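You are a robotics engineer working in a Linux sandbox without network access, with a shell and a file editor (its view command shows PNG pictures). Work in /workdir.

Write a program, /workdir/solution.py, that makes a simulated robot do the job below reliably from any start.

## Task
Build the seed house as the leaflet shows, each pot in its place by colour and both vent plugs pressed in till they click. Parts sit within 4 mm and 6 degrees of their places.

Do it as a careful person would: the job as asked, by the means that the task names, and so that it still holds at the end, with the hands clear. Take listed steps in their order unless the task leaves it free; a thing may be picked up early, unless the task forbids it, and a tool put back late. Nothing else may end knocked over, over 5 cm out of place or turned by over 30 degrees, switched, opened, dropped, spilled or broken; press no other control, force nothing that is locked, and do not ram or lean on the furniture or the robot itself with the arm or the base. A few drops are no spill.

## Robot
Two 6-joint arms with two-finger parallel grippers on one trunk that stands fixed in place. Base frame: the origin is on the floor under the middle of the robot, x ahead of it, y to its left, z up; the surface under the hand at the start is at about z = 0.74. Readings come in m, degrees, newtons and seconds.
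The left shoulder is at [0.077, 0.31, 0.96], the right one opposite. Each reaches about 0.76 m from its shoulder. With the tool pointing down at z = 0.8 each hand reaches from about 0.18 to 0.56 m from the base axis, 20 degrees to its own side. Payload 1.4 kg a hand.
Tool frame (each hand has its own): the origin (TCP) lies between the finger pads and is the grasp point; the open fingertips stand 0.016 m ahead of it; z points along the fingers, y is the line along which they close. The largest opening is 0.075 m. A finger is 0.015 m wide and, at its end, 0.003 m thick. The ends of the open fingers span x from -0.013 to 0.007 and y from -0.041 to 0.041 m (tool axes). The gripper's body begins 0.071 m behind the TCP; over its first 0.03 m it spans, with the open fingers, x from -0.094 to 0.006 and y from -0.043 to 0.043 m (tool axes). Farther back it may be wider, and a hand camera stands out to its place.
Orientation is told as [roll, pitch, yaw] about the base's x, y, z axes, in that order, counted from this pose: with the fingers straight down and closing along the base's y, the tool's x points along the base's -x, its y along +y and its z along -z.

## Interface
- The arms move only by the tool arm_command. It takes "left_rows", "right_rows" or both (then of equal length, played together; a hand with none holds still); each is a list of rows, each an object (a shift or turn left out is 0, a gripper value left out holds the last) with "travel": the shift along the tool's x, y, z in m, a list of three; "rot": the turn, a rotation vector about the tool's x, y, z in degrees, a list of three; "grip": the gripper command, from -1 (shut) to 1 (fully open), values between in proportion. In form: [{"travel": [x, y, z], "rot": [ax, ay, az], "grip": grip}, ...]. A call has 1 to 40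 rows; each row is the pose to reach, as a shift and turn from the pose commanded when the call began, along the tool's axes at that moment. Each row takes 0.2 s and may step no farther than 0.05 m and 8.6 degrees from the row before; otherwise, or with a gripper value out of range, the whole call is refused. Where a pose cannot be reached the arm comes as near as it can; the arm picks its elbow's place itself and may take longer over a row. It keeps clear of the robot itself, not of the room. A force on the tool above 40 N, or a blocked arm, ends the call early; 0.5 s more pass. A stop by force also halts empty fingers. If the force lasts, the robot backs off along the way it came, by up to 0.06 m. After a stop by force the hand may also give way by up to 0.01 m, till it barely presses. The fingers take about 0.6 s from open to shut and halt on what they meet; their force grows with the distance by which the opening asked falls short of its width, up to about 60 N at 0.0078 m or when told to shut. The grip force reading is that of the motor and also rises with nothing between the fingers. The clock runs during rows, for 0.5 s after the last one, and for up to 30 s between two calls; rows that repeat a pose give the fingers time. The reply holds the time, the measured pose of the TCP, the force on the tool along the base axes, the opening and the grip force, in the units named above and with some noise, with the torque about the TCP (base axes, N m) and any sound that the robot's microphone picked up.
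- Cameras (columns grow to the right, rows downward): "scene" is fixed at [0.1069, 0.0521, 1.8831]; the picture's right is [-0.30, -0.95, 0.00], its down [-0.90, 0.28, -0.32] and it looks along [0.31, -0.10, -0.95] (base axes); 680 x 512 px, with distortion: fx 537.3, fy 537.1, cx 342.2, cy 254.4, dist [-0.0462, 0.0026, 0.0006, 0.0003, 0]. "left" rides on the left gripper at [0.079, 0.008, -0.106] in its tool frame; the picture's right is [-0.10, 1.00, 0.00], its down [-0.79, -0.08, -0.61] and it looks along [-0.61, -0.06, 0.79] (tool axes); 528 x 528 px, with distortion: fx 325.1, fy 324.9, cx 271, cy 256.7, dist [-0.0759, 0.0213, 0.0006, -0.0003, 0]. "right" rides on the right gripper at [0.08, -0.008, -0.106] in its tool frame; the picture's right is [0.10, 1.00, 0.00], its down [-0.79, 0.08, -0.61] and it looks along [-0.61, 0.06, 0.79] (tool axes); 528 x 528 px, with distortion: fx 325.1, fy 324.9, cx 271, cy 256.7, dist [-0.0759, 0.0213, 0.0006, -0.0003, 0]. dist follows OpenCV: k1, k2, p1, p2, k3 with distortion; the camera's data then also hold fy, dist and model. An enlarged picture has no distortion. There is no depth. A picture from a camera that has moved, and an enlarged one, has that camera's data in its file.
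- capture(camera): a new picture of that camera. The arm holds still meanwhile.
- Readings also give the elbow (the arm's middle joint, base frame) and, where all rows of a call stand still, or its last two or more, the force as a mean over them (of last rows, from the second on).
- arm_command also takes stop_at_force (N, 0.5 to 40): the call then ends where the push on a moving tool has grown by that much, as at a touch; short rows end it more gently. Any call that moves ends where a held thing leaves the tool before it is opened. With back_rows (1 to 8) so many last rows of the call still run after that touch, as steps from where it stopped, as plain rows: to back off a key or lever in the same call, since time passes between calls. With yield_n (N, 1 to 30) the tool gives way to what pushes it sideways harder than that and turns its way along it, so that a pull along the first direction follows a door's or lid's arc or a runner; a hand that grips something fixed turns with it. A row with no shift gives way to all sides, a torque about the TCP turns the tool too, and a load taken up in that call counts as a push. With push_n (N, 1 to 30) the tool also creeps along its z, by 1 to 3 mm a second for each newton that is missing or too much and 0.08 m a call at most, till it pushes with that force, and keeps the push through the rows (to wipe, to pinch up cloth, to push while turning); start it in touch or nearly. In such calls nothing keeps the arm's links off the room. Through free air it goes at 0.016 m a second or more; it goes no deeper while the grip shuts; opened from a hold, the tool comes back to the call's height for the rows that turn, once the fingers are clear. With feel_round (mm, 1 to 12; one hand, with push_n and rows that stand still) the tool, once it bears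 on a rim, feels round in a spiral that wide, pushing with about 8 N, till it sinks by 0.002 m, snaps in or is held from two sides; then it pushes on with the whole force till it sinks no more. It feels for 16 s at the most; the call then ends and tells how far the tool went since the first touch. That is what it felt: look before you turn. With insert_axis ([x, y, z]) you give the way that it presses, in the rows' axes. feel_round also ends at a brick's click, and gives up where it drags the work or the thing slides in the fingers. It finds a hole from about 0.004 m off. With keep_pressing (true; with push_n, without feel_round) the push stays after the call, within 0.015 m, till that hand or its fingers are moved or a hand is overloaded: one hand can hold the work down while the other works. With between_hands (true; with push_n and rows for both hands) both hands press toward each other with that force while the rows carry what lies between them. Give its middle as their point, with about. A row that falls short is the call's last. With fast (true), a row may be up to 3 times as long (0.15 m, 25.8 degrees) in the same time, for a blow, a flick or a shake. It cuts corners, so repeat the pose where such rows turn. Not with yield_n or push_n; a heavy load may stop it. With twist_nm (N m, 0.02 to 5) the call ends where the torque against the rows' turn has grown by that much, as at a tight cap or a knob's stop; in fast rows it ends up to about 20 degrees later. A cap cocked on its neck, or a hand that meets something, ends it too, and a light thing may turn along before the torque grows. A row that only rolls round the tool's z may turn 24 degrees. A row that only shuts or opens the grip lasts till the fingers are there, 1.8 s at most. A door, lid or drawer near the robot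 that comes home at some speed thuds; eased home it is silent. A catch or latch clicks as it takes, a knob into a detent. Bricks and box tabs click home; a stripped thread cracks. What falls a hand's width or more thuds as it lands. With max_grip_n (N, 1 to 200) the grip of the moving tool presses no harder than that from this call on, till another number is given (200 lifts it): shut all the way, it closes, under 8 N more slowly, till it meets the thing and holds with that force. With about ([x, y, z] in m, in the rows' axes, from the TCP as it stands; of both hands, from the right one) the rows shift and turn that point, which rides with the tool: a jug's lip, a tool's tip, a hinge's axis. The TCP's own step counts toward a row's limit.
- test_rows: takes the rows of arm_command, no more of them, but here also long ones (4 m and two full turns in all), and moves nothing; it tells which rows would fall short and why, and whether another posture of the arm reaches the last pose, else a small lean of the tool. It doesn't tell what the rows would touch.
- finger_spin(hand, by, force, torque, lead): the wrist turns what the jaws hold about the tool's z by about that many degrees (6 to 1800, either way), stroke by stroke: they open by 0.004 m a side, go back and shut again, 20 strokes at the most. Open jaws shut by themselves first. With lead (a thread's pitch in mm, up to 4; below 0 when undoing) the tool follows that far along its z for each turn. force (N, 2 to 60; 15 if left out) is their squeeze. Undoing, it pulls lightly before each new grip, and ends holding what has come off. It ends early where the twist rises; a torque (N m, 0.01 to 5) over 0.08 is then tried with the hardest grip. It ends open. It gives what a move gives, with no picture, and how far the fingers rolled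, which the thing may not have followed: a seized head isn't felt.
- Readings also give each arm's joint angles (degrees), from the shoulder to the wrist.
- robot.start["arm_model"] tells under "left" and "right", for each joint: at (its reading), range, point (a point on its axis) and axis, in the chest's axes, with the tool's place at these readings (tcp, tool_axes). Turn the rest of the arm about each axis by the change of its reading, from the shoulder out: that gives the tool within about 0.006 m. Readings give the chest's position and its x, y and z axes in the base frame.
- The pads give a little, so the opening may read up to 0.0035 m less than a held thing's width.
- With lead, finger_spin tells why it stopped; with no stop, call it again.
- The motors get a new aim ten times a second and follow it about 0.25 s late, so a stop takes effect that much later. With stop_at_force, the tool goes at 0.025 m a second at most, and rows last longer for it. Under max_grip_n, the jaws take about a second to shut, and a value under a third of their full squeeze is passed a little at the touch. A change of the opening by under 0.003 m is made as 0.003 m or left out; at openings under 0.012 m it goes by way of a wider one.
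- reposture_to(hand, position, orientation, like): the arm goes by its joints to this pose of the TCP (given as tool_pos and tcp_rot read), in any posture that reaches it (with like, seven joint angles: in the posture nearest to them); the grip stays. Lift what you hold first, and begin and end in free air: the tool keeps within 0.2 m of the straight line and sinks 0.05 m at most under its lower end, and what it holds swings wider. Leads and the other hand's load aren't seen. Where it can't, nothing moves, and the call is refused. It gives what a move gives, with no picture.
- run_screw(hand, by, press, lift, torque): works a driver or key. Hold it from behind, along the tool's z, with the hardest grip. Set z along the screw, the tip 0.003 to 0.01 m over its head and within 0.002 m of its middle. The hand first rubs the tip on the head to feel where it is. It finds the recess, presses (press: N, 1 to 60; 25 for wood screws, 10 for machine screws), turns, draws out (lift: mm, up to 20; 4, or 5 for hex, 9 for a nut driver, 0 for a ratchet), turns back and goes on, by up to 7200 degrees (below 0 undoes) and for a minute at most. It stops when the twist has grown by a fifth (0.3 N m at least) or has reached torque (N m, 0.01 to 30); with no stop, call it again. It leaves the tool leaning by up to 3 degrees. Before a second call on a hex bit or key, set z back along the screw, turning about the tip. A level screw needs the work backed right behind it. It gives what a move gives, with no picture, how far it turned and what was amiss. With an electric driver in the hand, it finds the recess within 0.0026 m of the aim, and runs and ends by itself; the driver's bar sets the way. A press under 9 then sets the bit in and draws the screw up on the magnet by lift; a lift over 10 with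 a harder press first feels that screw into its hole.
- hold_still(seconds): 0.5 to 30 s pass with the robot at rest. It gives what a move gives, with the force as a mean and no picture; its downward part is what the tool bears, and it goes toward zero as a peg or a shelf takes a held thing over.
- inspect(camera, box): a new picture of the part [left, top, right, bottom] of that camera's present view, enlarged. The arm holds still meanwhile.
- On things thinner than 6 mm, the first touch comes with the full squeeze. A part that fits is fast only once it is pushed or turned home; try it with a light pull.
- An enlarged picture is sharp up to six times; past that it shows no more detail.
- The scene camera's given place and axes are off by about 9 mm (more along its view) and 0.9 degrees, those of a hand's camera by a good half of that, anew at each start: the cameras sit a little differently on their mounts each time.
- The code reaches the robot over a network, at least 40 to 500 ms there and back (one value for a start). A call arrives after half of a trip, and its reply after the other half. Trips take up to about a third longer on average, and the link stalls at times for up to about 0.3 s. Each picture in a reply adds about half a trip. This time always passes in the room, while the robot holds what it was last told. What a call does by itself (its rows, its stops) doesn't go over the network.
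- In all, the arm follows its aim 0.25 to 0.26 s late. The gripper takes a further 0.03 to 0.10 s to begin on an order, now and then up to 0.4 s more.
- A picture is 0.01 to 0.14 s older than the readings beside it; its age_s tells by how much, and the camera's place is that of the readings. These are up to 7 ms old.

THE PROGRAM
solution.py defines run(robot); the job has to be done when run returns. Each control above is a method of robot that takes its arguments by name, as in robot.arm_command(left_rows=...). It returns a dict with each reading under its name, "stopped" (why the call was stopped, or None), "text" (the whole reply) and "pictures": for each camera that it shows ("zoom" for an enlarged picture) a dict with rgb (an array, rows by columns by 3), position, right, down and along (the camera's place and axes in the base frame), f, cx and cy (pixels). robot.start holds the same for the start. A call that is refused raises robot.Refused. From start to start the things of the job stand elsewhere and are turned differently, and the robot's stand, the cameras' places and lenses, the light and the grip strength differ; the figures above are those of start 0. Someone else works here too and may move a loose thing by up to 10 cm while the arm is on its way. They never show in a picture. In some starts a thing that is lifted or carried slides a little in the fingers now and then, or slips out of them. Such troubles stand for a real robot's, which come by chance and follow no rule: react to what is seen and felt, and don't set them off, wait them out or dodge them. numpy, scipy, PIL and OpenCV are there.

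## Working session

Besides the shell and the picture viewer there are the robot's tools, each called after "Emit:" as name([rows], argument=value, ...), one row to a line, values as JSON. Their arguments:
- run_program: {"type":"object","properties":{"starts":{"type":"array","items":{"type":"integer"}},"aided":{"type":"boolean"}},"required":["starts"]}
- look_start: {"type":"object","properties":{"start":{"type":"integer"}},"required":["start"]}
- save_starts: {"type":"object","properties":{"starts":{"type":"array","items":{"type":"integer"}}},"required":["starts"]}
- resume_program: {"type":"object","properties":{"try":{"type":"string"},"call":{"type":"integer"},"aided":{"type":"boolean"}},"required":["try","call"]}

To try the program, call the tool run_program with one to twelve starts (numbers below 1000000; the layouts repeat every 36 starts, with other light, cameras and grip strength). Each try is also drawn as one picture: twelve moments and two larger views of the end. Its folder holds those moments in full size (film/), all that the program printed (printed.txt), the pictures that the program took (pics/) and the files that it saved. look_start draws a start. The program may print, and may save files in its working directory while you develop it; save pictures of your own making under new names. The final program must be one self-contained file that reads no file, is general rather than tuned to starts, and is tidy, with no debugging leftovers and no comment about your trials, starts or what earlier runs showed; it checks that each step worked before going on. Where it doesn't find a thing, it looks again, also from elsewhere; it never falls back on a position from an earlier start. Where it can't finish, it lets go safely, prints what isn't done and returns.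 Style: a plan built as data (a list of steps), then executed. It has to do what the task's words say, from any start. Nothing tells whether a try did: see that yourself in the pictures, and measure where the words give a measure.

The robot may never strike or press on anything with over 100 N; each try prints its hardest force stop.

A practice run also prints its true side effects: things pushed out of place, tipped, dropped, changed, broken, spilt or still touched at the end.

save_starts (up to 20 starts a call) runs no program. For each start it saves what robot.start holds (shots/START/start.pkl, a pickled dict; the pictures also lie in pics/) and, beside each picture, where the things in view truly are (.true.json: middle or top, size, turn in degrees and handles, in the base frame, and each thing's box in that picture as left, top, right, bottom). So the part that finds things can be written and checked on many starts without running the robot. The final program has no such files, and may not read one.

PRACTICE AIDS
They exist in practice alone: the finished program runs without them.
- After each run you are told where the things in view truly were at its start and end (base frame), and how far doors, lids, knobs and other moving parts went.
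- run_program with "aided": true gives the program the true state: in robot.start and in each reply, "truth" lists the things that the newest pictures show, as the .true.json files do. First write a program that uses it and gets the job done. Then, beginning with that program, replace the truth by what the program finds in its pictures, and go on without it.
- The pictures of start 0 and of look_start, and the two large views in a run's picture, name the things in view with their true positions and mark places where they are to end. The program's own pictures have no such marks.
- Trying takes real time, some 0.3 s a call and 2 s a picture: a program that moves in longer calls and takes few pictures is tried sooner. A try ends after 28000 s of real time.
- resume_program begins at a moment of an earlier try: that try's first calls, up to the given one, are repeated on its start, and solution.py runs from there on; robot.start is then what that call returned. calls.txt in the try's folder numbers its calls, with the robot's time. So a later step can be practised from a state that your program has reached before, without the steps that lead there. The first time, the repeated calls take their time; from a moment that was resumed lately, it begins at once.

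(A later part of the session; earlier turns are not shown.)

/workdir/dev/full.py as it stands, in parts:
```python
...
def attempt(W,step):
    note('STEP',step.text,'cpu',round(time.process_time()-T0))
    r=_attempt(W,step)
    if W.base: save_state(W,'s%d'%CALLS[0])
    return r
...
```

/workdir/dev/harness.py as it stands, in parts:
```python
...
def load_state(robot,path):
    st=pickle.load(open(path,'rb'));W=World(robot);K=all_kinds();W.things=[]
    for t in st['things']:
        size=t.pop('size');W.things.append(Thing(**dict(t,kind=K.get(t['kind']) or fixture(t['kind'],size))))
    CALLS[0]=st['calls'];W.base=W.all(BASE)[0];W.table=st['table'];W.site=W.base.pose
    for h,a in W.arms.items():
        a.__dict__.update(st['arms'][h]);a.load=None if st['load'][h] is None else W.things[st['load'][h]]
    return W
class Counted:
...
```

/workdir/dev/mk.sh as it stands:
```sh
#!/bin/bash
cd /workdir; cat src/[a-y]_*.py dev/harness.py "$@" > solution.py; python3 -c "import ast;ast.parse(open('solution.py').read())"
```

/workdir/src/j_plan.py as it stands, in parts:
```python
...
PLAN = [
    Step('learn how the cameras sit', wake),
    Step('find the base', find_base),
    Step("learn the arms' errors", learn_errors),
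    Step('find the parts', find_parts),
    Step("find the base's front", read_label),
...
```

View /workdir/pics/a.png

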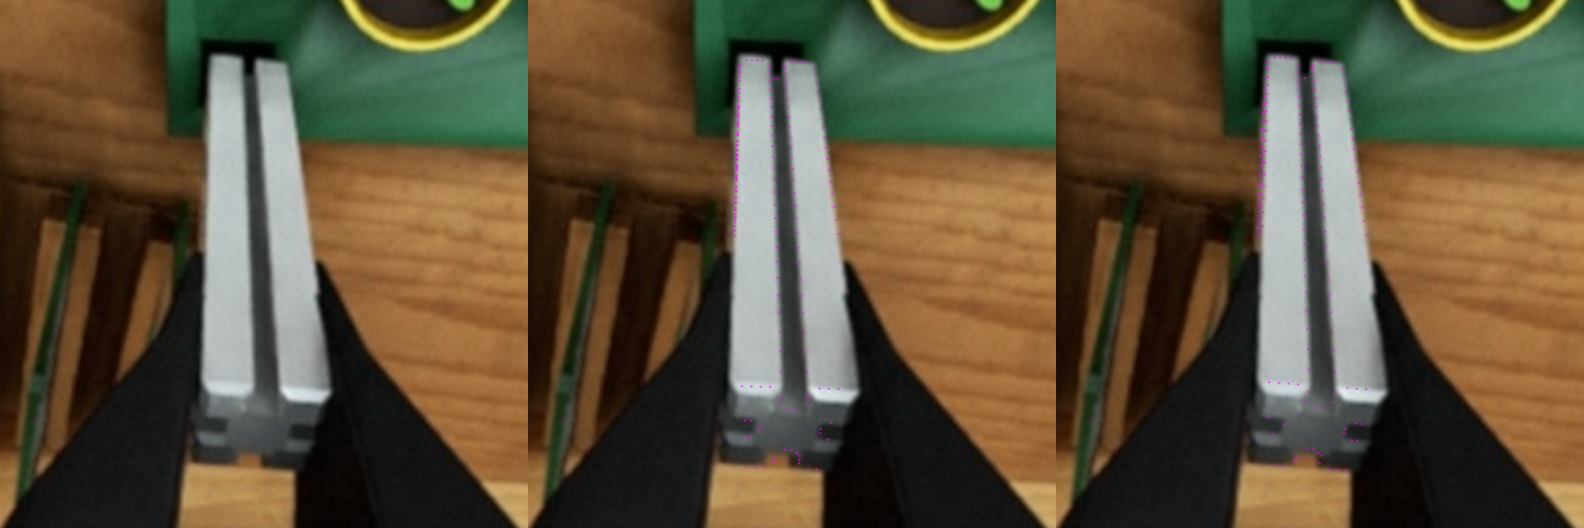

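```bash
cd /workdir; cat > dev/t56.py <<'E'
def run(robot):
    R=Counted(robot);R.start=robot.start|robot.hold_still(seconds=0.5)
    W=load_state(R,'/workdir/runs/050_start157/s159.pkl')
    attempt(W,PLAN[8])
E
dev/mk.sh dev/full.py dev/t56.py; ls runs/050_start157/s1*.pkl
```

```text
runs/050_start157/s108.pkl
runs/050_start157/s125.pkl
runs/050_start157/s143.pkl
runs/050_start157/s159.pkl
```

Emit:
resume_program(try="050_start157", call=159)

```text
start 157: the program ran to its end; ended at 552 s after 91 calls; force stops 0; side effects: none; picture: runs/054_start157/film.png
truly, at the start (base frame, m): seed house base middle [0.324, 0.095, 0.754], turned 94.0 degrees; seedling pot middle [0.285, 0.295, 0.763], turned -24.0 degrees; seedling pot middle [0.566, 0.238, 0.763], turned 42.0 degrees; seedling pot middle [0.282, 0.443, 0.763], turned -38.0 degrees; seedling pot middle [0.494, 0.352, 0.763], turned 59.0 degrees; seedling pot middle [0.488, 0.264, 0.763], turned 75.0 degrees; seedling pot middle [0.377, 0.322, 0.763], turned 154.0 degrees; corner post middle [0.374, -0.239, 0.808], turned -91.0 degrees; corner post middle [0.426, -0.24, 0.808], turned -91.0 degrees; corner post middle [0.322, -0.239, 0.808], turned -91.0 degrees; corner post middle [0.27, -0.238, 0.808], turned -91.0 degrees; long pane middle [0.513, -0.133, 0.796], turned -8.0 degrees; long pane middle [0.519, -0.098, 0.796], turned -8.0 degrees; short pane middle [0.524, -0.062, 0.796], turned -8.0 degrees; short pane middle [0.529, -0.026, 0.796], turned -8.0 degrees; seed house roof middle [0.495, 0.606, 0.758], turned 33.0 degrees
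truly, at the end (base frame, m): seed house base middle [0.324, 0.095, 0.754], turned 94.0 degrees; seedling pot middle [0.295, 0.03, 0.773], turned -35.0 degrees; seedling pot middle [0.35, 0.161, 0.773], turned 91.0 degrees; seedling pot middle [0.359, 0.034, 0.773], turned 33.0 degrees; seedling pot middle [0.355, 0.098, 0.773], turned 170.0 degrees; seedling pot middle [0.292, 0.094, 0.773], turned 83.0 degrees; corner post middle [0.405, -0.005, 0.808], turned -88.0 degrees; corner post middle [0.256, -0.015, 0.808], turned 4.0 degrees; corner post middle [0.391, 0.205, 0.808], turned 3.0 degrees; long pane middle [0.513, -0.133, 0.796], turned -8.0 degrees; long pane middle [0.519, -0.098, 0.796], turned -8.0 degrees; short pane middle [0.524, -0.062, 0.796], turned -8.0 degrees; short pane middle [0.529, -0.026, 0.796], turned -8.0 degrees; seed house roof middle [0.495, 0.606, 0.758], turned 33.0 degrees; vent plug middle [0.598, 0.332, 0.752], turned 30.0 degrees; vent plug middle [0.631, 0.428, 0.752], turned -104.0 degrees
```

```bash
cd /workdir; grep -v "stops so far\| fit \|STATE" runs/054_start157/trace.txt | cut -c1-150; dev/mk.sh dev/full.py
```

```text
 159 STEP stand the posts in their sockets cpu 0
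 159 TAKE post right cost 0.03 lean 5 [ 0.43 -0.24] -> [ 0.41 -0.    0.75]
 164   closed 0.0195 off [ 1.5  0.   3.4  0.1 -0.4 -0.3]
 168    obs [ 2.5 -0.1 15.6 -0.5  0.9 -0.5] new [ 0.1  0.  -1.2] miss [-2.9 -3.9 -0.4] 
 170    obs [ 2.4  1.3  6.9  0.6 -0.9  0.4] new [ 0.2  0.  -0.3] miss [-0.  -0.4  0.2] 
 171    dip [-4.7 -4.3  0.4]
 172    obs [ 1.3 -0.4 -3.4 -0.  -0.   0.6] new [0.3 0.  0.3] miss [2.5 0.5 0.4] IN
 173    home True [ 1.7  0.6 -1.2  0.1 -0.2  0.2]
 173   let go [ 1.  -0.5  3.2] [ 0.2  0.7  1.  -0.5  0.   0.7]
 176   SEATED post [ 0.5 -0.  -2.8 -0.1  0.5  2.7]
 176 TAKE post right cost 0.11 lean 25 [ 0.37 -0.24] -> [0.24 0.19 0.75]
 180   closed 0.0193 off [-0.  -0.2  4.6 -0.1 -0.7 -0. ]
 184    obs [-2.  -4.2 15.6 -0.5  0.3  0.3] new [-0.6  0.5 -0.8] miss [-4.3 -9.2  0.2] 
 196    obs [-0.1  0.8  4.1  0.8 -0.1  0.3] new [-0.5  0.5 -0.6] miss [-0.7 -0.6  0.2] 
 197    dip [-1.5 -4.4  0.8]
 198    obs [-0.5 -1.  -0.2  0.5 -0.   0.1] new [-0.  -0.2  0.1] miss [-0.5 -0.9  0.1] 
 203    obs [ 0.7  2.4  7.7  0.7 -0.2  0. ] new [-0.2  0.3 -0.3] miss [-0.4 -0.1  0. ] 
 204    dip [-0.6 -2.   0.9]
 205    obs [ 0.  -0.6 -5.5 -0.5  0.3 -0.1] new [-0.1 -0.1  0. ] miss [ 0.9  1.2 -0.1] IN
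 206    home True [ 0.4 -0.5  2.3 -0.3  0.1  0.1]
 206   let go [2.3 5.4 3.9] [ 0.  -0.1  2.  -2.   0.2 -0.1]
 209   SEATED post [-0.  -0.1  1.9  1.2  0.4  0.9]
 209 TAKE post right cost 0.01 lean 0 [ 0.32 -0.24] -> [ 0.26 -0.02  0.75]
 213   closed 0.0192 off [ 1.8  0.   2.6  0.1 -0.2 -0.2]
 217    obs [ 1.1 -0.9 18.4  0.3 -0.1  0.1] new [-0.1 -0.   0.1] miss [-7.6  4.7  0.1] 
 221    obs [ 3.8 -1.   7.  -0.8 -1.2  0.2] new [ 0.2  0.1 -0.2] miss [0.5 1.1 0.1] 
 222    dip [-0.7 -2.   2. ]
 223    obs [-0.3  0.  -4.5 -0.1  0.3  0.2] new [ 0.3  0.  -0. ] miss [ 2.  -1.4  0.2] IN
 224    home True [ 0.7 -0.1  0.4  0.1 -0.1  0.1]
 224   let go [1.2 1.7 5.1] [-0.2  1.   0.8 -0.8  0.3  0.3]
 227   SEATED post [ 0.  -0.5  1.5  0.4 -1.   0.2]
 227 TAKE post left cost 0.13 lean 35 [ 0.27 -0.24] -> [0.39 0.2  0.75]
 232   closed 0.0192 off [ 0.   0.4 -0.1  0.1 -0.1 -0.2]
 236    obs [-0.3  5.4 19.9  1.2 -0.2  0.2] new [0.3 1.  1.3] miss [ 4.  15.4  0.1] 
 243    obs [-0.3 -2.6  5.1 -1.5  0.2  0.3] new [ 0.  -0.8 -0.8] miss [ 0.8 -0.   0.2] 
 244    dip [-3.6  2.  -1.6]
 245    obs [ 0.6 -0.6 -5.8  1.1 -0.3  0.1] new [0.1 0.6 1. ] miss [-0.7 -3.6  0.1] IN
 246    home True [ 0.2 -0.8  0.2  0.2 -0.1  0.1]
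 246   let go [0.8 0.  6. ] [-0.3  0.8  1.2 -1.2  0.4 -0.1]
 249   SEATED post [ 0.5 -0.1  1.2 -1.8 -0.2 -0.8]
```

Emit:
run_program(starts=[160,167,170,171,172,173,174,175,176,177,178,179])

```text
start 160: the program ran to its end; ended at 1114 s after 483 calls; force stops 0; side effects: none; picture: runs/055_start160/film.png
truly, at the start (base frame, m): seed house base middle [0.5, -0.011, 0.754], turned -15.0 degrees; seedling pot middle [0.294, 0.136, 0.763], turned -155.0 degrees; seedling pot middle [0.496, 0.171, 0.763], turned -48.0 degrees; seedling pot middle [0.323, 0.288, 0.763], turned -165.0 degrees; seedling pot middle [0.466, 0.258, 0.763], turned 53.0 degrees; seedling pot middle [0.393, 0.256, 0.763], turned 98.0 degrees; seedling pot middle [0.412, 0.176, 0.763], turned 149.0 degrees; corner post middle [0.51, -0.414, 0.808], turned -102.0 degrees; corner post middle [0.561, -0.425, 0.808], turned -102.0 degrees; corner post middle [0.459, -0.403, 0.808], turned -102.0 degrees; corner post middle [0.409, -0.392, 0.808], turned -102.0 degrees; long pane middle [0.445, -0.288, 0.796], turned 4.0 degrees; long pane middle [0.442, -0.252, 0.796], turned 4.0 degrees; short pane middle [0.439, -0.216, 0.796], turned 4.0 degrees; short pane middle [0.437, -0.18, 0.796], turned 4.0 degrees; seed house roof middle [0.437, 0.436, 0.758], turned -3.0 degrees
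truly, at the end (base frame, m): seed house base middle [0.355, -0.035, 0.754], turned 2.0 degrees; seedling pot middle [0.289, -0.003, 0.773], turned 177.0 degrees; seedling pot middle [0.419, -0.063, 0.773], turned -76.0 degrees; seedling pot middle [0.292, -0.067, 0.773], turned 137.0 degrees; seedling pot middle [0.418, 0.001, 0.773], turned 69.0 degrees; seedling pot middle [0.357, -0.065, 0.773], turned 69.0 degrees; seedling pot middle [0.354, -0.001, 0.773], turned 151.0 degrees; corner post middle [0.248, 0.038, 0.808], turned 1.0 degrees; corner post middle [0.252, -0.112, 0.808], turned -88.0 degrees; corner post middle [0.462, -0.106, 0.808], turned -88.0 degrees; corner post middle [0.458, 0.044, 0.808], turned -88.0 degrees; long pane middle [0.354, 0.041, 0.818], turned 2.0 degrees; long pane middle [0.357, -0.109, 0.818], turned 2.0 degrees; short pane middle [0.46, -0.032, 0.818], turned 91.0 degrees; seed house roof middle [0.355, -0.034, 0.881], turned 2.0 degrees; vent plug middle [0.287, -0.036, 0.882], turned -27.0 degrees
The seed house is built.

start 167: the program ran to its end; ended at 1151 s after 525 calls; force stops 0; side effects: none; picture: runs/055_start167/film.png
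truly, at the start (base frame, m): seed house base middle [0.503, -0.016, 0.754], turned -90.0 degrees; seedling pot middle [0.354, 0.0, 0.763], turned -35.0 degrees; seedling pot middle [0.559, 0.182, 0.763], turned -22.0 degrees; seedling pot middle [0.337, 0.23, 0.763], turned -150.0 degrees; seedling pot middle [0.518, 0.29, 0.763], turned 61.0 degrees; seedling pot middle [0.441, 0.293, 0.763], turned 74.0 degrees; seedling pot middle [0.412, 0.19, 0.763], turned 1.0 degrees; corner post middle [0.494, -0.383, 0.808], turned -82.0 degrees; corner post middle [0.546, -0.376, 0.808], turned -82.0 degrees; corner post middle [0.443, -0.391, 0.808], turned -82.0 degrees; corner post middle [0.391, -0.398, 0.808], turned -82.0 degrees; long pane middle [0.534, -0.292, 0.796], turned -3.0 degrees; long pane middle [0.536, -0.256, 0.796], turned -3.0 degrees; short pane middle [0.538, -0.22, 0.796], turned -3.0 degrees; short pane middle [0.539, -0.184, 0.796], turned -3.0 degrees; seed house roof middle [0.496, 0.501, 0.758], turned 44.0 degrees
truly, at the end (base frame, m): seed house base middle [0.366, -0.039, 0.754], turned -89.0 degrees; seedling pot middle [0.333, -0.04, 0.773], turned -108.0 degrees; seedling pot middle [0.335, -0.103, 0.773], turned -141.0 degrees; seedling pot middle [0.332, 0.025, 0.773], turned -149.0 degrees; seedling pot middle [0.4, -0.101, 0.773], turned 2.0 degrees; seedling pot middle [0.396, 0.027, 0.773], turned 76.0 degrees; seedling pot middle [0.398, -0.038, 0.773], turned -43.0 degrees; corner post middle [0.444, -0.142, 0.808], turned -89.0 degrees; corner post middle [0.289, 0.064, 0.808], turned 1.0 degrees; corner post middle [0.439, 0.067, 0.808], turned -89.0 degrees; long pane middle [0.441, -0.037, 0.818], turned 91.0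 degrees; short pane middle [0.369, -0.144, 0.818], turned 2.0 degrees; short pane middle [0.365, 0.065, 0.818], turned 1.0 degrees; seed house roof middle [0.366, -0.038, 0.881], turned -89.0 degrees; vent plug middle [0.367, -0.106, 0.882], turned 23.0 degrees; vent plug middle [0.364, 0.03, 0.882], turned -63.0 degrees
The seed house is built.

start 170: the program ran to its end; ended at 1499 s after 732 calls; force stops 0; side effects: none; picture: runs/055_start170/film.png
truly, at the start (base frame, m): seed house base middle [0.47, 0.042, 0.754], turned -95.0 degrees; seedling pot middle [0.262, 0.052, 0.763], turned -179.0 degrees; seedling pot middle [0.473, 0.228, 0.763], turned -37.0 degrees; seedling pot middle [0.279, 0.297, 0.763], turned -129.0 degrees; seedling pot middle [0.462, 0.316, 0.763], turned -144.0 degrees; seedling pot middle [0.282, 0.181, 0.763], turned 85.0 degrees; seedling pot middle [0.387, 0.263, 0.763], turned 164.0 degrees; corner post middle [0.388, -0.354, 0.808], turned -105.0 degrees; corner post middle [0.438, -0.367, 0.808], turned -105.0 degrees; corner post middle [0.337, -0.341, 0.808], turned -105.0 degrees; corner post middle [0.287, -0.328, 0.808], turned -105.0 degrees; long pane middle [0.412, -0.244, 0.796], turned -9.0 degrees; long pane middle [0.417, -0.208, 0.796], turned -9.0 degrees; short pane middle [0.423, -0.172, 0.796], turned -9.0 degrees; short pane middle [0.429, -0.137, 0.796], turned -9.0 degrees; seed house roof middle [0.437, 0.471, 0.758], turned 5.0 degrees
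truly, at the end (base frame, m): seed house base middle [0.335, 0.038, 0.754], turned -89.0 degrees; seedling pot middle [0.304, 0.039, 0.773], turned 91.0 degrees; seedling pot middle [0.304, -0.026, 0.773], turned -157.0 degrees; seedling pot middle [0.302, 0.102, 0.773], turned -113.0 degrees; seedling pot middle [0.367, 0.103, 0.773], turned 86.0 degrees; corner post middle [0.263, -0.069, 0.808], turned 1.0 degrees; corner post middle [0.413, -0.066, 0.808], turned -89.0 degrees; corner post middle [0.41, 0.144, 0.808], turned 1.0 degrees; corner post middle [0.26, 0.142, 0.808], turned 1.0 degrees; long pane middle [0.411, 0.038, 0.818], turned 91.0 degrees; long pane middle [0.261, 0.036, 0.818], turned 91.0 degrees; short pane middle [0.338, -0.068, 0.818], turned 1.0 degrees; short pane middle [0.335, 0.143, 0.818], turned 1.0 degrees; seed house roof middle [0.336, 0.037, 0.881], turned -89.0 degrees; vent plug middle [0.337, -0.031, 0.882], turned -146.0 degrees; vent plug middle [0.335, 0.105, 0.882], turned -119.0 degrees
slide the short panes in: the short pane does not go in
slide the short panes in: the short pane does not sit in its place
The seed house is built.

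start 171: the program ran to its end; ended at 1046 s after 558 calls; force stops 0; side effects: none; picture: runs/055_start171/film.png
truly, at the start (base frame, m): seed house base middle [0.548, -0.061, 0.754], turned -92.0 degrees; seedling pot middle [0.359, -0.028, 0.763], turned -21.0 degrees; seedling pot middle [0.474, 0.151, 0.763], turned -50.0 degrees; seedling pot middle [0.277, 0.079, 0.763], turned -54.0 degrees; seedling pot middle [0.551, 0.203, 0.763], turned 179.0 degrees; seedling pot middle [0.357, 0.165, 0.763], turned 76.0 degrees; seedling pot middle [0.386, 0.049, 0.763], turned -165.0 degrees; corner post middle [0.519, -0.471, 0.808], turned -113.0 degrees; corner post middle [0.566, -0.492, 0.808], turned -113.0 degrees; corner post middle [0.471, -0.451, 0.808], turned -113.0 degrees; corner post middle [0.423, -0.43, 0.808], turned -113.0 degrees; long pane middle [0.435, -0.353, 0.796], turned 1.0 degrees; long pane middle [0.435, -0.317, 0.796], turned 1.0 degrees; short pane middle [0.434, -0.281, 0.796], turned 1.0 degrees; short pane middle [0.433, -0.245, 0.796], turned 1.0 degrees; seed house roof middle [0.493, 0.434, 0.758], turned 178.0 degrees
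truly, at the end (base frame, m): seed house base middle [0.381, -0.082, 0.754], turned -91.0 degrees; seedling pot middle [0.35, -0.081, 0.773], turned -98.0 degrees; seedling pot middle [0.349, -0.145, 0.773], turned -80.0 degrees; seedling pot middle [0.412, -0.148, 0.773], turned -85.0 degrees; seedling pot middle [0.35, -0.017, 0.773], turned 162.0 degrees; seedling pot middle [0.415, -0.019, 0.773], turned 59.0 degrees; seedling pot middle [0.413, -0.084, 0.773], turned -122.0 degrees; corner post middle [0.309, 0.023, 0.808], turned -1.0 degrees; corner post middle [0.456, -0.188, 0.808], turned -91.0 degrees; corner post middle [0.458, 0.021, 0.808], turned -91.0 degrees; long pane middle [0.457, -0.084, 0.818], turned 89.0 degrees; short pane middle [0.383, 0.022, 0.818], turned -1.0 degrees; short pane middle [0.38, -0.188, 0.818], turned -1.0 degrees; seed house roof middle [0.381, -0.082, 0.881], turned 89.0 degrees; vent plug middle [0.382, -0.014, 0.882], turned -143.0 degrees; vent plug middle [0.38, -0.15, 0.882], turned 102.0 degrees
The seed house is built.

start 172: the program ran to its end; ended at 1199 s after 668 calls; force stops 0; side effects: none; picture: runs/055_start172/film.png
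truly, at the start (base frame, m): seed house base middle [0.501, 0.047, 0.754], turned -98.0 degrees; seedling pot middle [0.309, 0.217, 0.763], turned 128.0 degrees; seedling pot middle [0.476, 0.237, 0.763], turned -72.0 degrees; seedling pot middle [0.301, 0.314, 0.763], turned 18.0 degrees; seedling pot middle [0.526, 0.319, 0.763], turned 35.0 degrees; seedling pot middle [0.386, 0.417, 0.763], turned 110.0 degrees; seedling pot middle [0.331, 0.123, 0.763], turned 172.0 degrees; corner post middle [0.432, -0.353, 0.808], turned -108.0 degrees; corner post middle [0.482, -0.369, 0.808], turned -108.0 degrees; corner post middle [0.383, -0.336, 0.808], turned -108.0 degrees; corner post middle [0.334, -0.32, 0.808], turned -108.0 degrees; long pane middle [0.42, -0.243, 0.796], turned -3.0 degrees; long pane middle [0.422, -0.208, 0.796], turned -3.0 degrees; short pane middle [0.424, -0.172, 0.796], turned -3.0 degrees; short pane middle [0.426, -0.136, 0.796], turned -3.0 degrees; seed house roof middle [0.565, 0.477, 0.758], turned -5.0 degrees
truly, at the end (base frame, m): seed house base middle [0.332, 0.043, 0.754], turned -90.0 degrees; seedling pot middle [0.299, 0.043, 0.773], turned -7.0 degrees; seedling pot middle [0.3, -0.021, 0.773], turned 168.0 degrees; seedling pot middle [0.363, -0.021, 0.773], turned -72.0 degrees; seedling pot middle [0.299, 0.107, 0.773], turned 20.0 degrees; seedling pot middle [0.363, 0.107, 0.773], turned 65.0 degrees; seedling pot middle [0.363, 0.043, 0.773], turned 142.0 degrees; corner post middle [0.408, -0.062, 0.808], turned -90.0 degrees; corner post middle [0.258, -0.063, 0.808], turned 0.0 degrees; corner post middle [0.407, 0.148, 0.808], turned 0.0 degrees; long pane middle [0.408, 0.042, 0.818], turned 90.0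 degrees; short pane middle [0.334, -0.063, 0.818], turned 0.0 degrees; short pane middle [0.331, 0.148, 0.818], turned 0.0 degrees; seed house roof middle [0.332, 0.041, 0.881], turned -90.0 degrees; vent plug middle [0.333, -0.027, 0.882], turned -127.0 degrees; vent plug middle [0.332, 0.109, 0.882], turned -161.0 degrees
The seed house is built.

start 173: the program ran to its end; ended at 1225 s after 605 calls; force stops 0; side effects: none; picture: runs/055_start173/film.png
truly, at the start (base frame, m): seed house base middle [0.388, 0.013, 0.754], turned -1.0 degrees; seedling pot middle [0.219, 0.148, 0.763], turned -88.0 degrees; seedling pot middle [0.481, 0.173, 0.763], turned -72.0 degrees; seedling pot middle [0.228, 0.219, 0.763], turned -47.0 degrees; seedling pot middle [0.464, 0.279, 0.763], turned 102.0 degrees; seedling pot middle [0.409, 0.185, 0.763], turned 103.0 degrees; seedling pot middle [0.305, 0.185, 0.763], turned 97.0 degrees; corner post middle [0.363, -0.324, 0.808], turned -90.0 degrees; corner post middle [0.415, -0.324, 0.808], turned -90.0 degrees; corner post middle [0.311, -0.324, 0.808], turned -90.0 degrees; corner post middle [0.259, -0.323, 0.808], turned -94.0 degrees; long pane middle [0.397, -0.237, 0.796], turned 6.0 degrees; long pane middle [0.394, -0.201, 0.796], turned 6.0 degrees; short pane middle [0.39, -0.166, 0.796], turned 6.0 degrees; short pane middle [0.387, -0.13, 0.796], turned 6.0 degrees; seed house roof middle [0.381, 0.458, 0.758], turned 81.0 degrees
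truly, at the end (base frame, m): seed house base middle [0.388, 0.013, 0.754], turned -1.0 degrees; seedling pot middle [0.389, 0.047, 0.773], turned 91.0 degrees; seedling pot middle [0.323, 0.047, 0.773], turned 33.0 degrees; seedling pot middle [0.451, 0.045, 0.773], turned -19.0 degrees; seedling pot middle [0.323, -0.016, 0.773], turned 101.0 degrees; seedling pot middle [0.45, -0.019, 0.773], turned 87.0 degrees; seedling pot middle [0.387, -0.017, 0.773], turned 111.0 degrees; corner post middle [0.281, -0.059, 0.808], turned -1.0 degrees; corner post middle [0.284, 0.091, 0.808], turned -1.0 degrees; corner post middle [0.492, -0.063, 0.808], turned -1.0 degrees; long pane middle [0.387, -0.062, 0.818], turned -1.0 degrees; short pane middle [0.493, 0.011, 0.818], turned 89.0 degrees; seed house roof middle [0.389, 0.013, 0.881], turned -1.0 degrees; vent plug middle [0.457, 0.012, 0.882], turned -130.0 degrees; vent plug middle [0.321, 0.015, 0.882], turned 163.0 degrees; post holder middle [0.336, -0.324, 0.753], turned -90.0 degrees
The seed house is built.

start 174: the program ran to its end; ended at 922 s after 507 calls; force stops 0; side effects: none; picture: runs/055_start174/film.png
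truly, at the start (base frame, m): seed house base middle [0.421, -0.001, 0.754], turned -93.0 degrees; seedling pot middle [0.243, 0.11, 0.763], turned -132.0 degrees; seedling pot middle [0.426, 0.177, 0.763], turned -49.0 degrees; seedling pot middle [0.223, 0.26, 0.763], turned -150.0 degrees; seedling pot middle [0.416, 0.256, 0.763], turned 55.0 degrees; seedling pot middle [0.337, 0.27, 0.763], turned 92.0 degrees; seedling pot middle [0.322, 0.177, 0.763], turned 4.0 degrees; corner post middle [0.404, -0.386, 0.808], turned -90.0 degrees; corner post middle [0.456, -0.386, 0.808], turned -90.0 degrees; corner post middle [0.352, -0.385, 0.808], turned -90.0 degrees; corner post middle [0.3, -0.385, 0.808], turned -90.0 degrees; long pane middle [0.408, -0.295, 0.796], turned -7.0 degrees; long pane middle [0.413, -0.259, 0.796], turned -7.0 degrees; short pane middle [0.417, -0.224, 0.796], turned -7.0 degrees; short pane middle [0.422, -0.188, 0.796], turned -7.0 degrees; seed house roof middle [0.37, 0.416, 0.758], turned 8.0 degrees
truly, at the end (base frame, m): seed house base middle [0.368, -0.002, 0.754], turned -98.0 degrees; seedling pot middle [0.337, 0.003, 0.773], turned 160.0 degrees; seedling pot middle [0.4, -0.006, 0.773], turned -87.0 degrees; seedling pot middle [0.345, 0.066, 0.773], turned -98.0 degrees; seedling pot middle [0.39, -0.07, 0.773], turned -13.0 degrees; seedling pot middle [0.41, 0.056, 0.773], turned 98.0 degrees; seedling pot middle [0.327, -0.061, 0.773], turned -79.0 degrees; corner post middle [0.429, -0.118, 0.808], turned -98.0 degrees; corner post middle [0.28, -0.096, 0.808], turned -8.0 degrees; corner post middle [0.458, 0.091, 0.808], turned -8.0 degrees; corner post middle [0.31, 0.112, 0.808], turned -8.0 degrees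; long pane middle [0.443, -0.014, 0.818], turned 82.0 degrees; long pane middle [0.294, 0.007, 0.818], turned 82.0 degrees; short pane middle [0.354, -0.107, 0.818], turned -9.0 degrees; short pane middle [0.384, 0.102, 0.818], turned -8.0 degrees; seed house roof middle [0.368, -0.003, 0.881], turned -98.0 degrees
The seed house is built.

start 175: the program ran to its end; ended at 1000 s after 572 calls; force stops 0; side effects: none; picture: runs/055_start175/film.png
truly, at the start (base frame, m): seed house base middle [0.403, -0.061, 0.754], turned -179.0 degrees; seedling pot middle [0.213, -0.083, 0.763], turned -25.0 degrees; seedling pot middle [0.372, 0.117, 0.763], turned -26.0 degrees; seedling pot middle [0.222, 0.203, 0.763], turned -38.0 degrees; seedling pot middle [0.376, 0.214, 0.763], turned 30.0 degrees; seedling pot middle [0.297, 0.183, 0.763], turned 95.0 degrees; seedling pot middle [0.204, 0.101, 0.763], turned -26.0 degrees; corner post middle [0.308, -0.444, 0.808], turned -103.0 degrees; corner post middle [0.359, -0.456, 0.808], turned -103.0 degrees; corner post middle [0.257, -0.432, 0.808], turned -103.0 degrees; corner post middle [0.207, -0.42, 0.808], turned -103.0 degrees; long pane middle [0.476, -0.342, 0.796], turned -3.0 degrees; long pane middle [0.478, -0.306, 0.796], turned -3.0 degrees; short pane middle [0.48, -0.27, 0.796], turned -3.0 degrees; short pane middle [0.482, -0.234, 0.796], turned -3.0 degrees; seed house roof middle [0.351, 0.407, 0.758], turned -140.0 degrees
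truly, at the end (base frame, m): seed house base middle [0.403, -0.061, 0.754], turned -179.0 degrees; seedling pot middle [0.402, -0.031, 0.773], turned 67.0 degrees; seedling pot middle [0.403, -0.095, 0.773], turned -69.0 degrees; seedling pot middle [0.466, -0.027, 0.773], turned 68.0 degrees; seedling pot middle [0.339, -0.094, 0.773], turned 31.0 degrees; seedling pot middle [0.467, -0.093, 0.773], turned 52.0 degrees; seedling pot middle [0.338, -0.033, 0.773], turned 126.0 degrees; corner post middle [0.296, 0.01, 0.808], turned 1.0 degrees; corner post middle [0.506, 0.015, 0.808], turned 1.0 degrees; corner post middle [0.51, -0.135, 0.808], turned -89.0 degrees; corner post middle [0.3, -0.14, 0.808], turned -89.0 degrees; long pane middle [0.401, 0.012, 0.818], turned 1.0 degrees; long pane middle [0.404, -0.138, 0.818], turned 1.0 degrees; short pane middle [0.298, -0.065, 0.818], turned 91.0 degrees; short pane middle [0.507, -0.06, 0.818], turned 91.0 degrees; seed house roof middle [0.403, -0.062, 0.881], turned -179.0 degrees
The seed house is built.

start 176: the program ran to its end; ended at 895 s after 471 calls; force stops 0; side effects: none; picture: runs/055_start176/film.png
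truly, at the start (base frame, m): seed house base middle [0.459, 0.096, 0.754], turned -89.0 degrees; seedling pot middle [0.245, 0.235, 0.763], turned 30.0 degrees; seedling pot middle [0.49, 0.273, 0.763], turned -41.0 degrees; seedling pot middle [0.299, 0.361, 0.763], turned -156.0 degrees; seedling pot middle [0.47, 0.368, 0.763], turned 53.0 degrees; seedling pot middle [0.392, 0.35, 0.763], turned 94.0 degrees; seedling pot middle [0.362, 0.272, 0.763], turned 160.0 degrees; corner post middle [0.541, -0.294, 0.808], turned -104.0 degrees; corner post middle [0.592, -0.306, 0.808], turned -104.0 degrees; corner post middle [0.491, -0.281, 0.808], turned -104.0 degrees; corner post middle [0.44, -0.269, 0.808], turned -104.0 degrees; long pane middle [0.532, -0.187, 0.796], turned 17.0 degrees; long pane middle [0.522, -0.153, 0.796], turned 17.0 degrees; short pane middle [0.511, -0.118, 0.796], turned 17.0 degrees; short pane middle [0.501, -0.084, 0.796], turned 17.0 degrees; seed house roof middle [0.416, 0.56, 0.758], turned 142.0 degrees
truly, at the end (base frame, m): seed house base middle [0.321, -0.021, 0.754], turned -89.0 degrees; seedling pot middle [0.29, -0.02, 0.773], turned -29.0 degrees; seedling pot middle [0.29, -0.084, 0.773], turned -128.0 degrees; seedling pot middle [0.288, 0.044, 0.773], turned 175.0 degrees; seedling pot middle [0.354, -0.083, 0.773], turned -20.0 degrees; seedling pot middle [0.351, 0.045, 0.773], turned 35.0 degrees; seedling pot middle [0.353, -0.019, 0.773], turned 57.0 degrees; corner post middle [0.399, -0.124, 0.808], turned -89.0 degrees; corner post middle [0.249, -0.127, 0.808], turned -89.0 degrees; corner post middle [0.245, 0.083, 0.808], turned 1.0 degrees; corner post middle [0.395, 0.086, 0.808], turned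 1.0 degrees; long pane middle [0.397, -0.019, 0.818], turned 91.0 degrees; short pane middle [0.324, -0.126, 0.818], turned 1.0 degrees; seed house roof middle [0.321, -0.02, 0.881], turned 91.0 degrees; vent plug middle [0.322, -0.088, 0.882], turned -69.0 degrees; vent plug middle [0.319, 0.048, 0.882], turned -142.0 degrees
The seed house is built.

start 177: the program ran to its end; ended at 987 s after 533 calls; force stops 0; side effects: none; picture: runs/055_start177/film.png
truly, at the start (base frame, m): seed house base middle [0.414, 0.1, 0.754], turned -90.0 degrees; seedling pot middle [0.245, 0.213, 0.763], turned -150.0 degrees; seedling pot middle [0.416, 0.285, 0.763], turned -112.0 degrees; seedling pot middle [0.253, 0.381, 0.763], turned 141.0 degrees; seedling pot middle [0.417, 0.378, 0.763], turned -13.0 degrees; seedling pot middle [0.347, 0.391, 0.763], turned 109.0 degrees; seedling pot middle [0.311, 0.289, 0.763], turned 131.0 degrees; corner post middle [0.424, -0.285, 0.808], turned -78.0 degrees; corner post middle [0.475, -0.273, 0.808], turned -78.0 degrees; corner post middle [0.373, -0.296, 0.808], turned -78.0 degrees; corner post middle [0.322, -0.307, 0.808], turned -78.0 degrees; long pane middle [0.439, -0.186, 0.796], turned 8.0 degrees; long pane middle [0.434, -0.15, 0.796], turned 8.0 degrees; short pane middle [0.429, -0.114, 0.796], turned 8.0 degrees; short pane middle [0.425, -0.079, 0.796], turned 8.0 degrees; seed house roof middle [0.372, 0.582, 0.758], turned 67.0 degrees
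truly, at the end (base frame, m): seed house base middle [0.414, 0.1, 0.754], turned -90.0 degrees; seedling pot middle [0.382, 0.1, 0.773], turned 149.0 degrees; seedling pot middle [0.382, 0.037, 0.773], turned 113.0 degrees; seedling pot middle [0.382, 0.164, 0.773], turned 80.0 degrees; seedling pot middle [0.446, 0.037, 0.773], turned -88.0 degrees; seedling pot middle [0.446, 0.164, 0.773], turned 94.0 degrees; seedling pot middle [0.446, 0.101, 0.773], turned 56.0 degrees; corner post middle [0.34, 0.205, 0.808], turned 90.0 degrees; corner post middle [0.34, -0.005, 0.808], turned 0.0 degrees; corner post middle [0.49, -0.005, 0.808], turned 0.0 degrees; corner post middle [0.49, 0.205, 0.808], turned -90.0 degrees; long pane middle [0.34, 0.1, 0.818], turned 90.0 degrees; long pane middle [0.49, 0.101, 0.818], turned -90.0 degrees; short pane middle [0.414, -0.005, 0.818], turned 0.0 degrees; short pane middle [0.415, 0.205, 0.818], turned 0.0 degrees; seed house roof middle [0.414, 0.1, 0.881], turned -90.0 degrees
The seed house is built.

start 178: the program ran to its end; ended at 1154 s after 539 calls; force stops 0; side effects: none; picture: runs/055_start178/film.png
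truly, at the start (base frame, m): seed house base middle [0.464, 0.0, 0.754], turned -90.0 degrees; seedling pot middle [0.281, 0.011, 0.763], turned 43.0 degrees; seedling pot middle [0.551, 0.208, 0.763], turned -29.0 degrees; seedling pot middle [0.285, 0.182, 0.763], turned -4.0 degrees; seedling pot middle [0.535, 0.311, 0.763], turned 136.0 degrees; seedling pot middle [0.353, 0.293, 0.763], turned -102.0 degrees; seedling pot middle [0.458, 0.2, 0.763], turned 146.0 degrees; corner post middle [0.524, -0.379, 0.808], turned -68.0 degrees; corner post middle [0.572, -0.359, 0.808], turned -68.0 degrees; corner post middle [0.475, -0.398, 0.808], turned -68.0 degrees; corner post middle [0.427, -0.417, 0.808], turned -68.0 degrees; long pane middle [0.406, -0.274, 0.796], turned 3.0 degrees; long pane middle [0.404, -0.238, 0.796], turned 3.0 degrees; short pane middle [0.402, -0.202, 0.796], turned 3.0 degrees; short pane middle [0.4, -0.166, 0.796], turned 3.0 degrees; seed house roof middle [0.457, 0.456, 0.758], turned -178.0 degrees
truly, at the end (base frame, m): seed house base middle [0.333, 0.003, 0.754], turned -89.0 degrees; seedling pot middle [0.363, 0.067, 0.773], turned 49.0 degrees; seedling pot middle [0.302, -0.06, 0.773], turned -57.0 degrees; seedling pot middle [0.366, -0.059, 0.773], turned -33.0 degrees; seedling pot middle [0.299, 0.067, 0.773], turned 122.0 degrees; seedling pot middle [0.301, 0.004, 0.773], turned 124.0 degrees; seedling pot middle [0.364, 0.004, 0.773], turned 101.0 degrees; corner post middle [0.41, -0.101, 0.808], turned -89.0 degrees; corner post middle [0.257, 0.106, 0.808], turned 1.0 degrees; corner post middle [0.407, 0.109, 0.808], turned 1.0 degrees; long pane middle [0.408, 0.003, 0.818], turned 91.0 degrees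; short pane middle [0.332, 0.107, 0.818], turned 1.0 degrees; short pane middle [0.335, -0.103, 0.818], turned 1.0 degrees; seed house roof middle [0.334, 0.001, 0.881], turned 91.0 degrees; vent plug middle [0.332, 0.069, 0.882], turned -68.0 degrees; vent plug middle [0.335, -0.067, 0.882], turned 167.0 degrees
The seed house is built.

start 179: the program ran to its end; ended at 1048 s after 556 calls; force stops 0; side effects: none; picture: runs/055_start179/film.png
truly, at the start (base frame, m): seed house base middle [0.493, -0.004, 0.754], turned 164.0 degrees; seedling pot middle [0.263, 0.133, 0.763], turned 129.0 degrees; seedling pot middle [0.485, 0.181, 0.763], turned -24.0 degrees; seedling pot middle [0.286, 0.343, 0.763], turned -99.0 degrees; seedling pot middle [0.475, 0.259, 0.763], turned 52.0 degrees; seedling pot middle [0.306, 0.257, 0.763], turned 111.0 degrees; seedling pot middle [0.355, 0.176, 0.763], turned -167.0 degrees; corner post middle [0.492, -0.406, 0.808], turned -112.0 degrees; corner post middle [0.54, -0.425, 0.808], turned -112.0 degrees; corner post middle [0.444, -0.386, 0.808], turned -112.0 degrees; corner post middle [0.395, -0.367, 0.808], turned -112.0 degrees; long pane middle [0.539, -0.286, 0.796], turned 8.0 degrees; long pane middle [0.534, -0.25, 0.796], turned 8.0 degrees; short pane middle [0.529, -0.215, 0.796], turned 8.0 degrees; short pane middle [0.524, -0.179, 0.796], turned 8.0 degrees; seed house roof middle [0.564, 0.434, 0.758], turned -92.0 degrees
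truly, at the end (base frame, m): seed house base middle [0.355, -0.042, 0.754], turned 176.0 degrees; seedling pot middle [0.415, -0.079, 0.773], turned 96.0 degrees; seedling pot middle [0.292, -0.006, 0.773], turned 32.0 degrees; seedling pot middle [0.288, -0.069, 0.773], turned -103.0 degrees; seedling pot middle [0.42, -0.015, 0.773], turned -27.0 degrees; seedling pot middle [0.356, -0.01, 0.773], turned 152.0 degrees; seedling pot middle [0.352, -0.074, 0.773], turned -171.0 degrees; corner post middle [0.255, 0.039, 0.808], turned -4.0 degrees; corner post middle [0.245, -0.11, 0.808], turned -4.0 degrees; corner post middle [0.455, -0.125, 0.808], turned -94.0 degrees; corner post middle [0.465, 0.025, 0.808], turned -94.0 degrees; long pane middle [0.36, 0.031, 0.818], turned -4.0 degrees; long pane middle [0.35, -0.117, 0.818], turned -4.0 degrees; short pane middle [0.459, -0.05, 0.818], turned 86.0 degrees; short pane middle [0.25, -0.036, 0.818], turned 86.0 degrees; seed house roof middle [0.356, -0.043, 0.881], turned 176.0 degrees
put the roof on: the roof is not where it was
The seed house is built.
```

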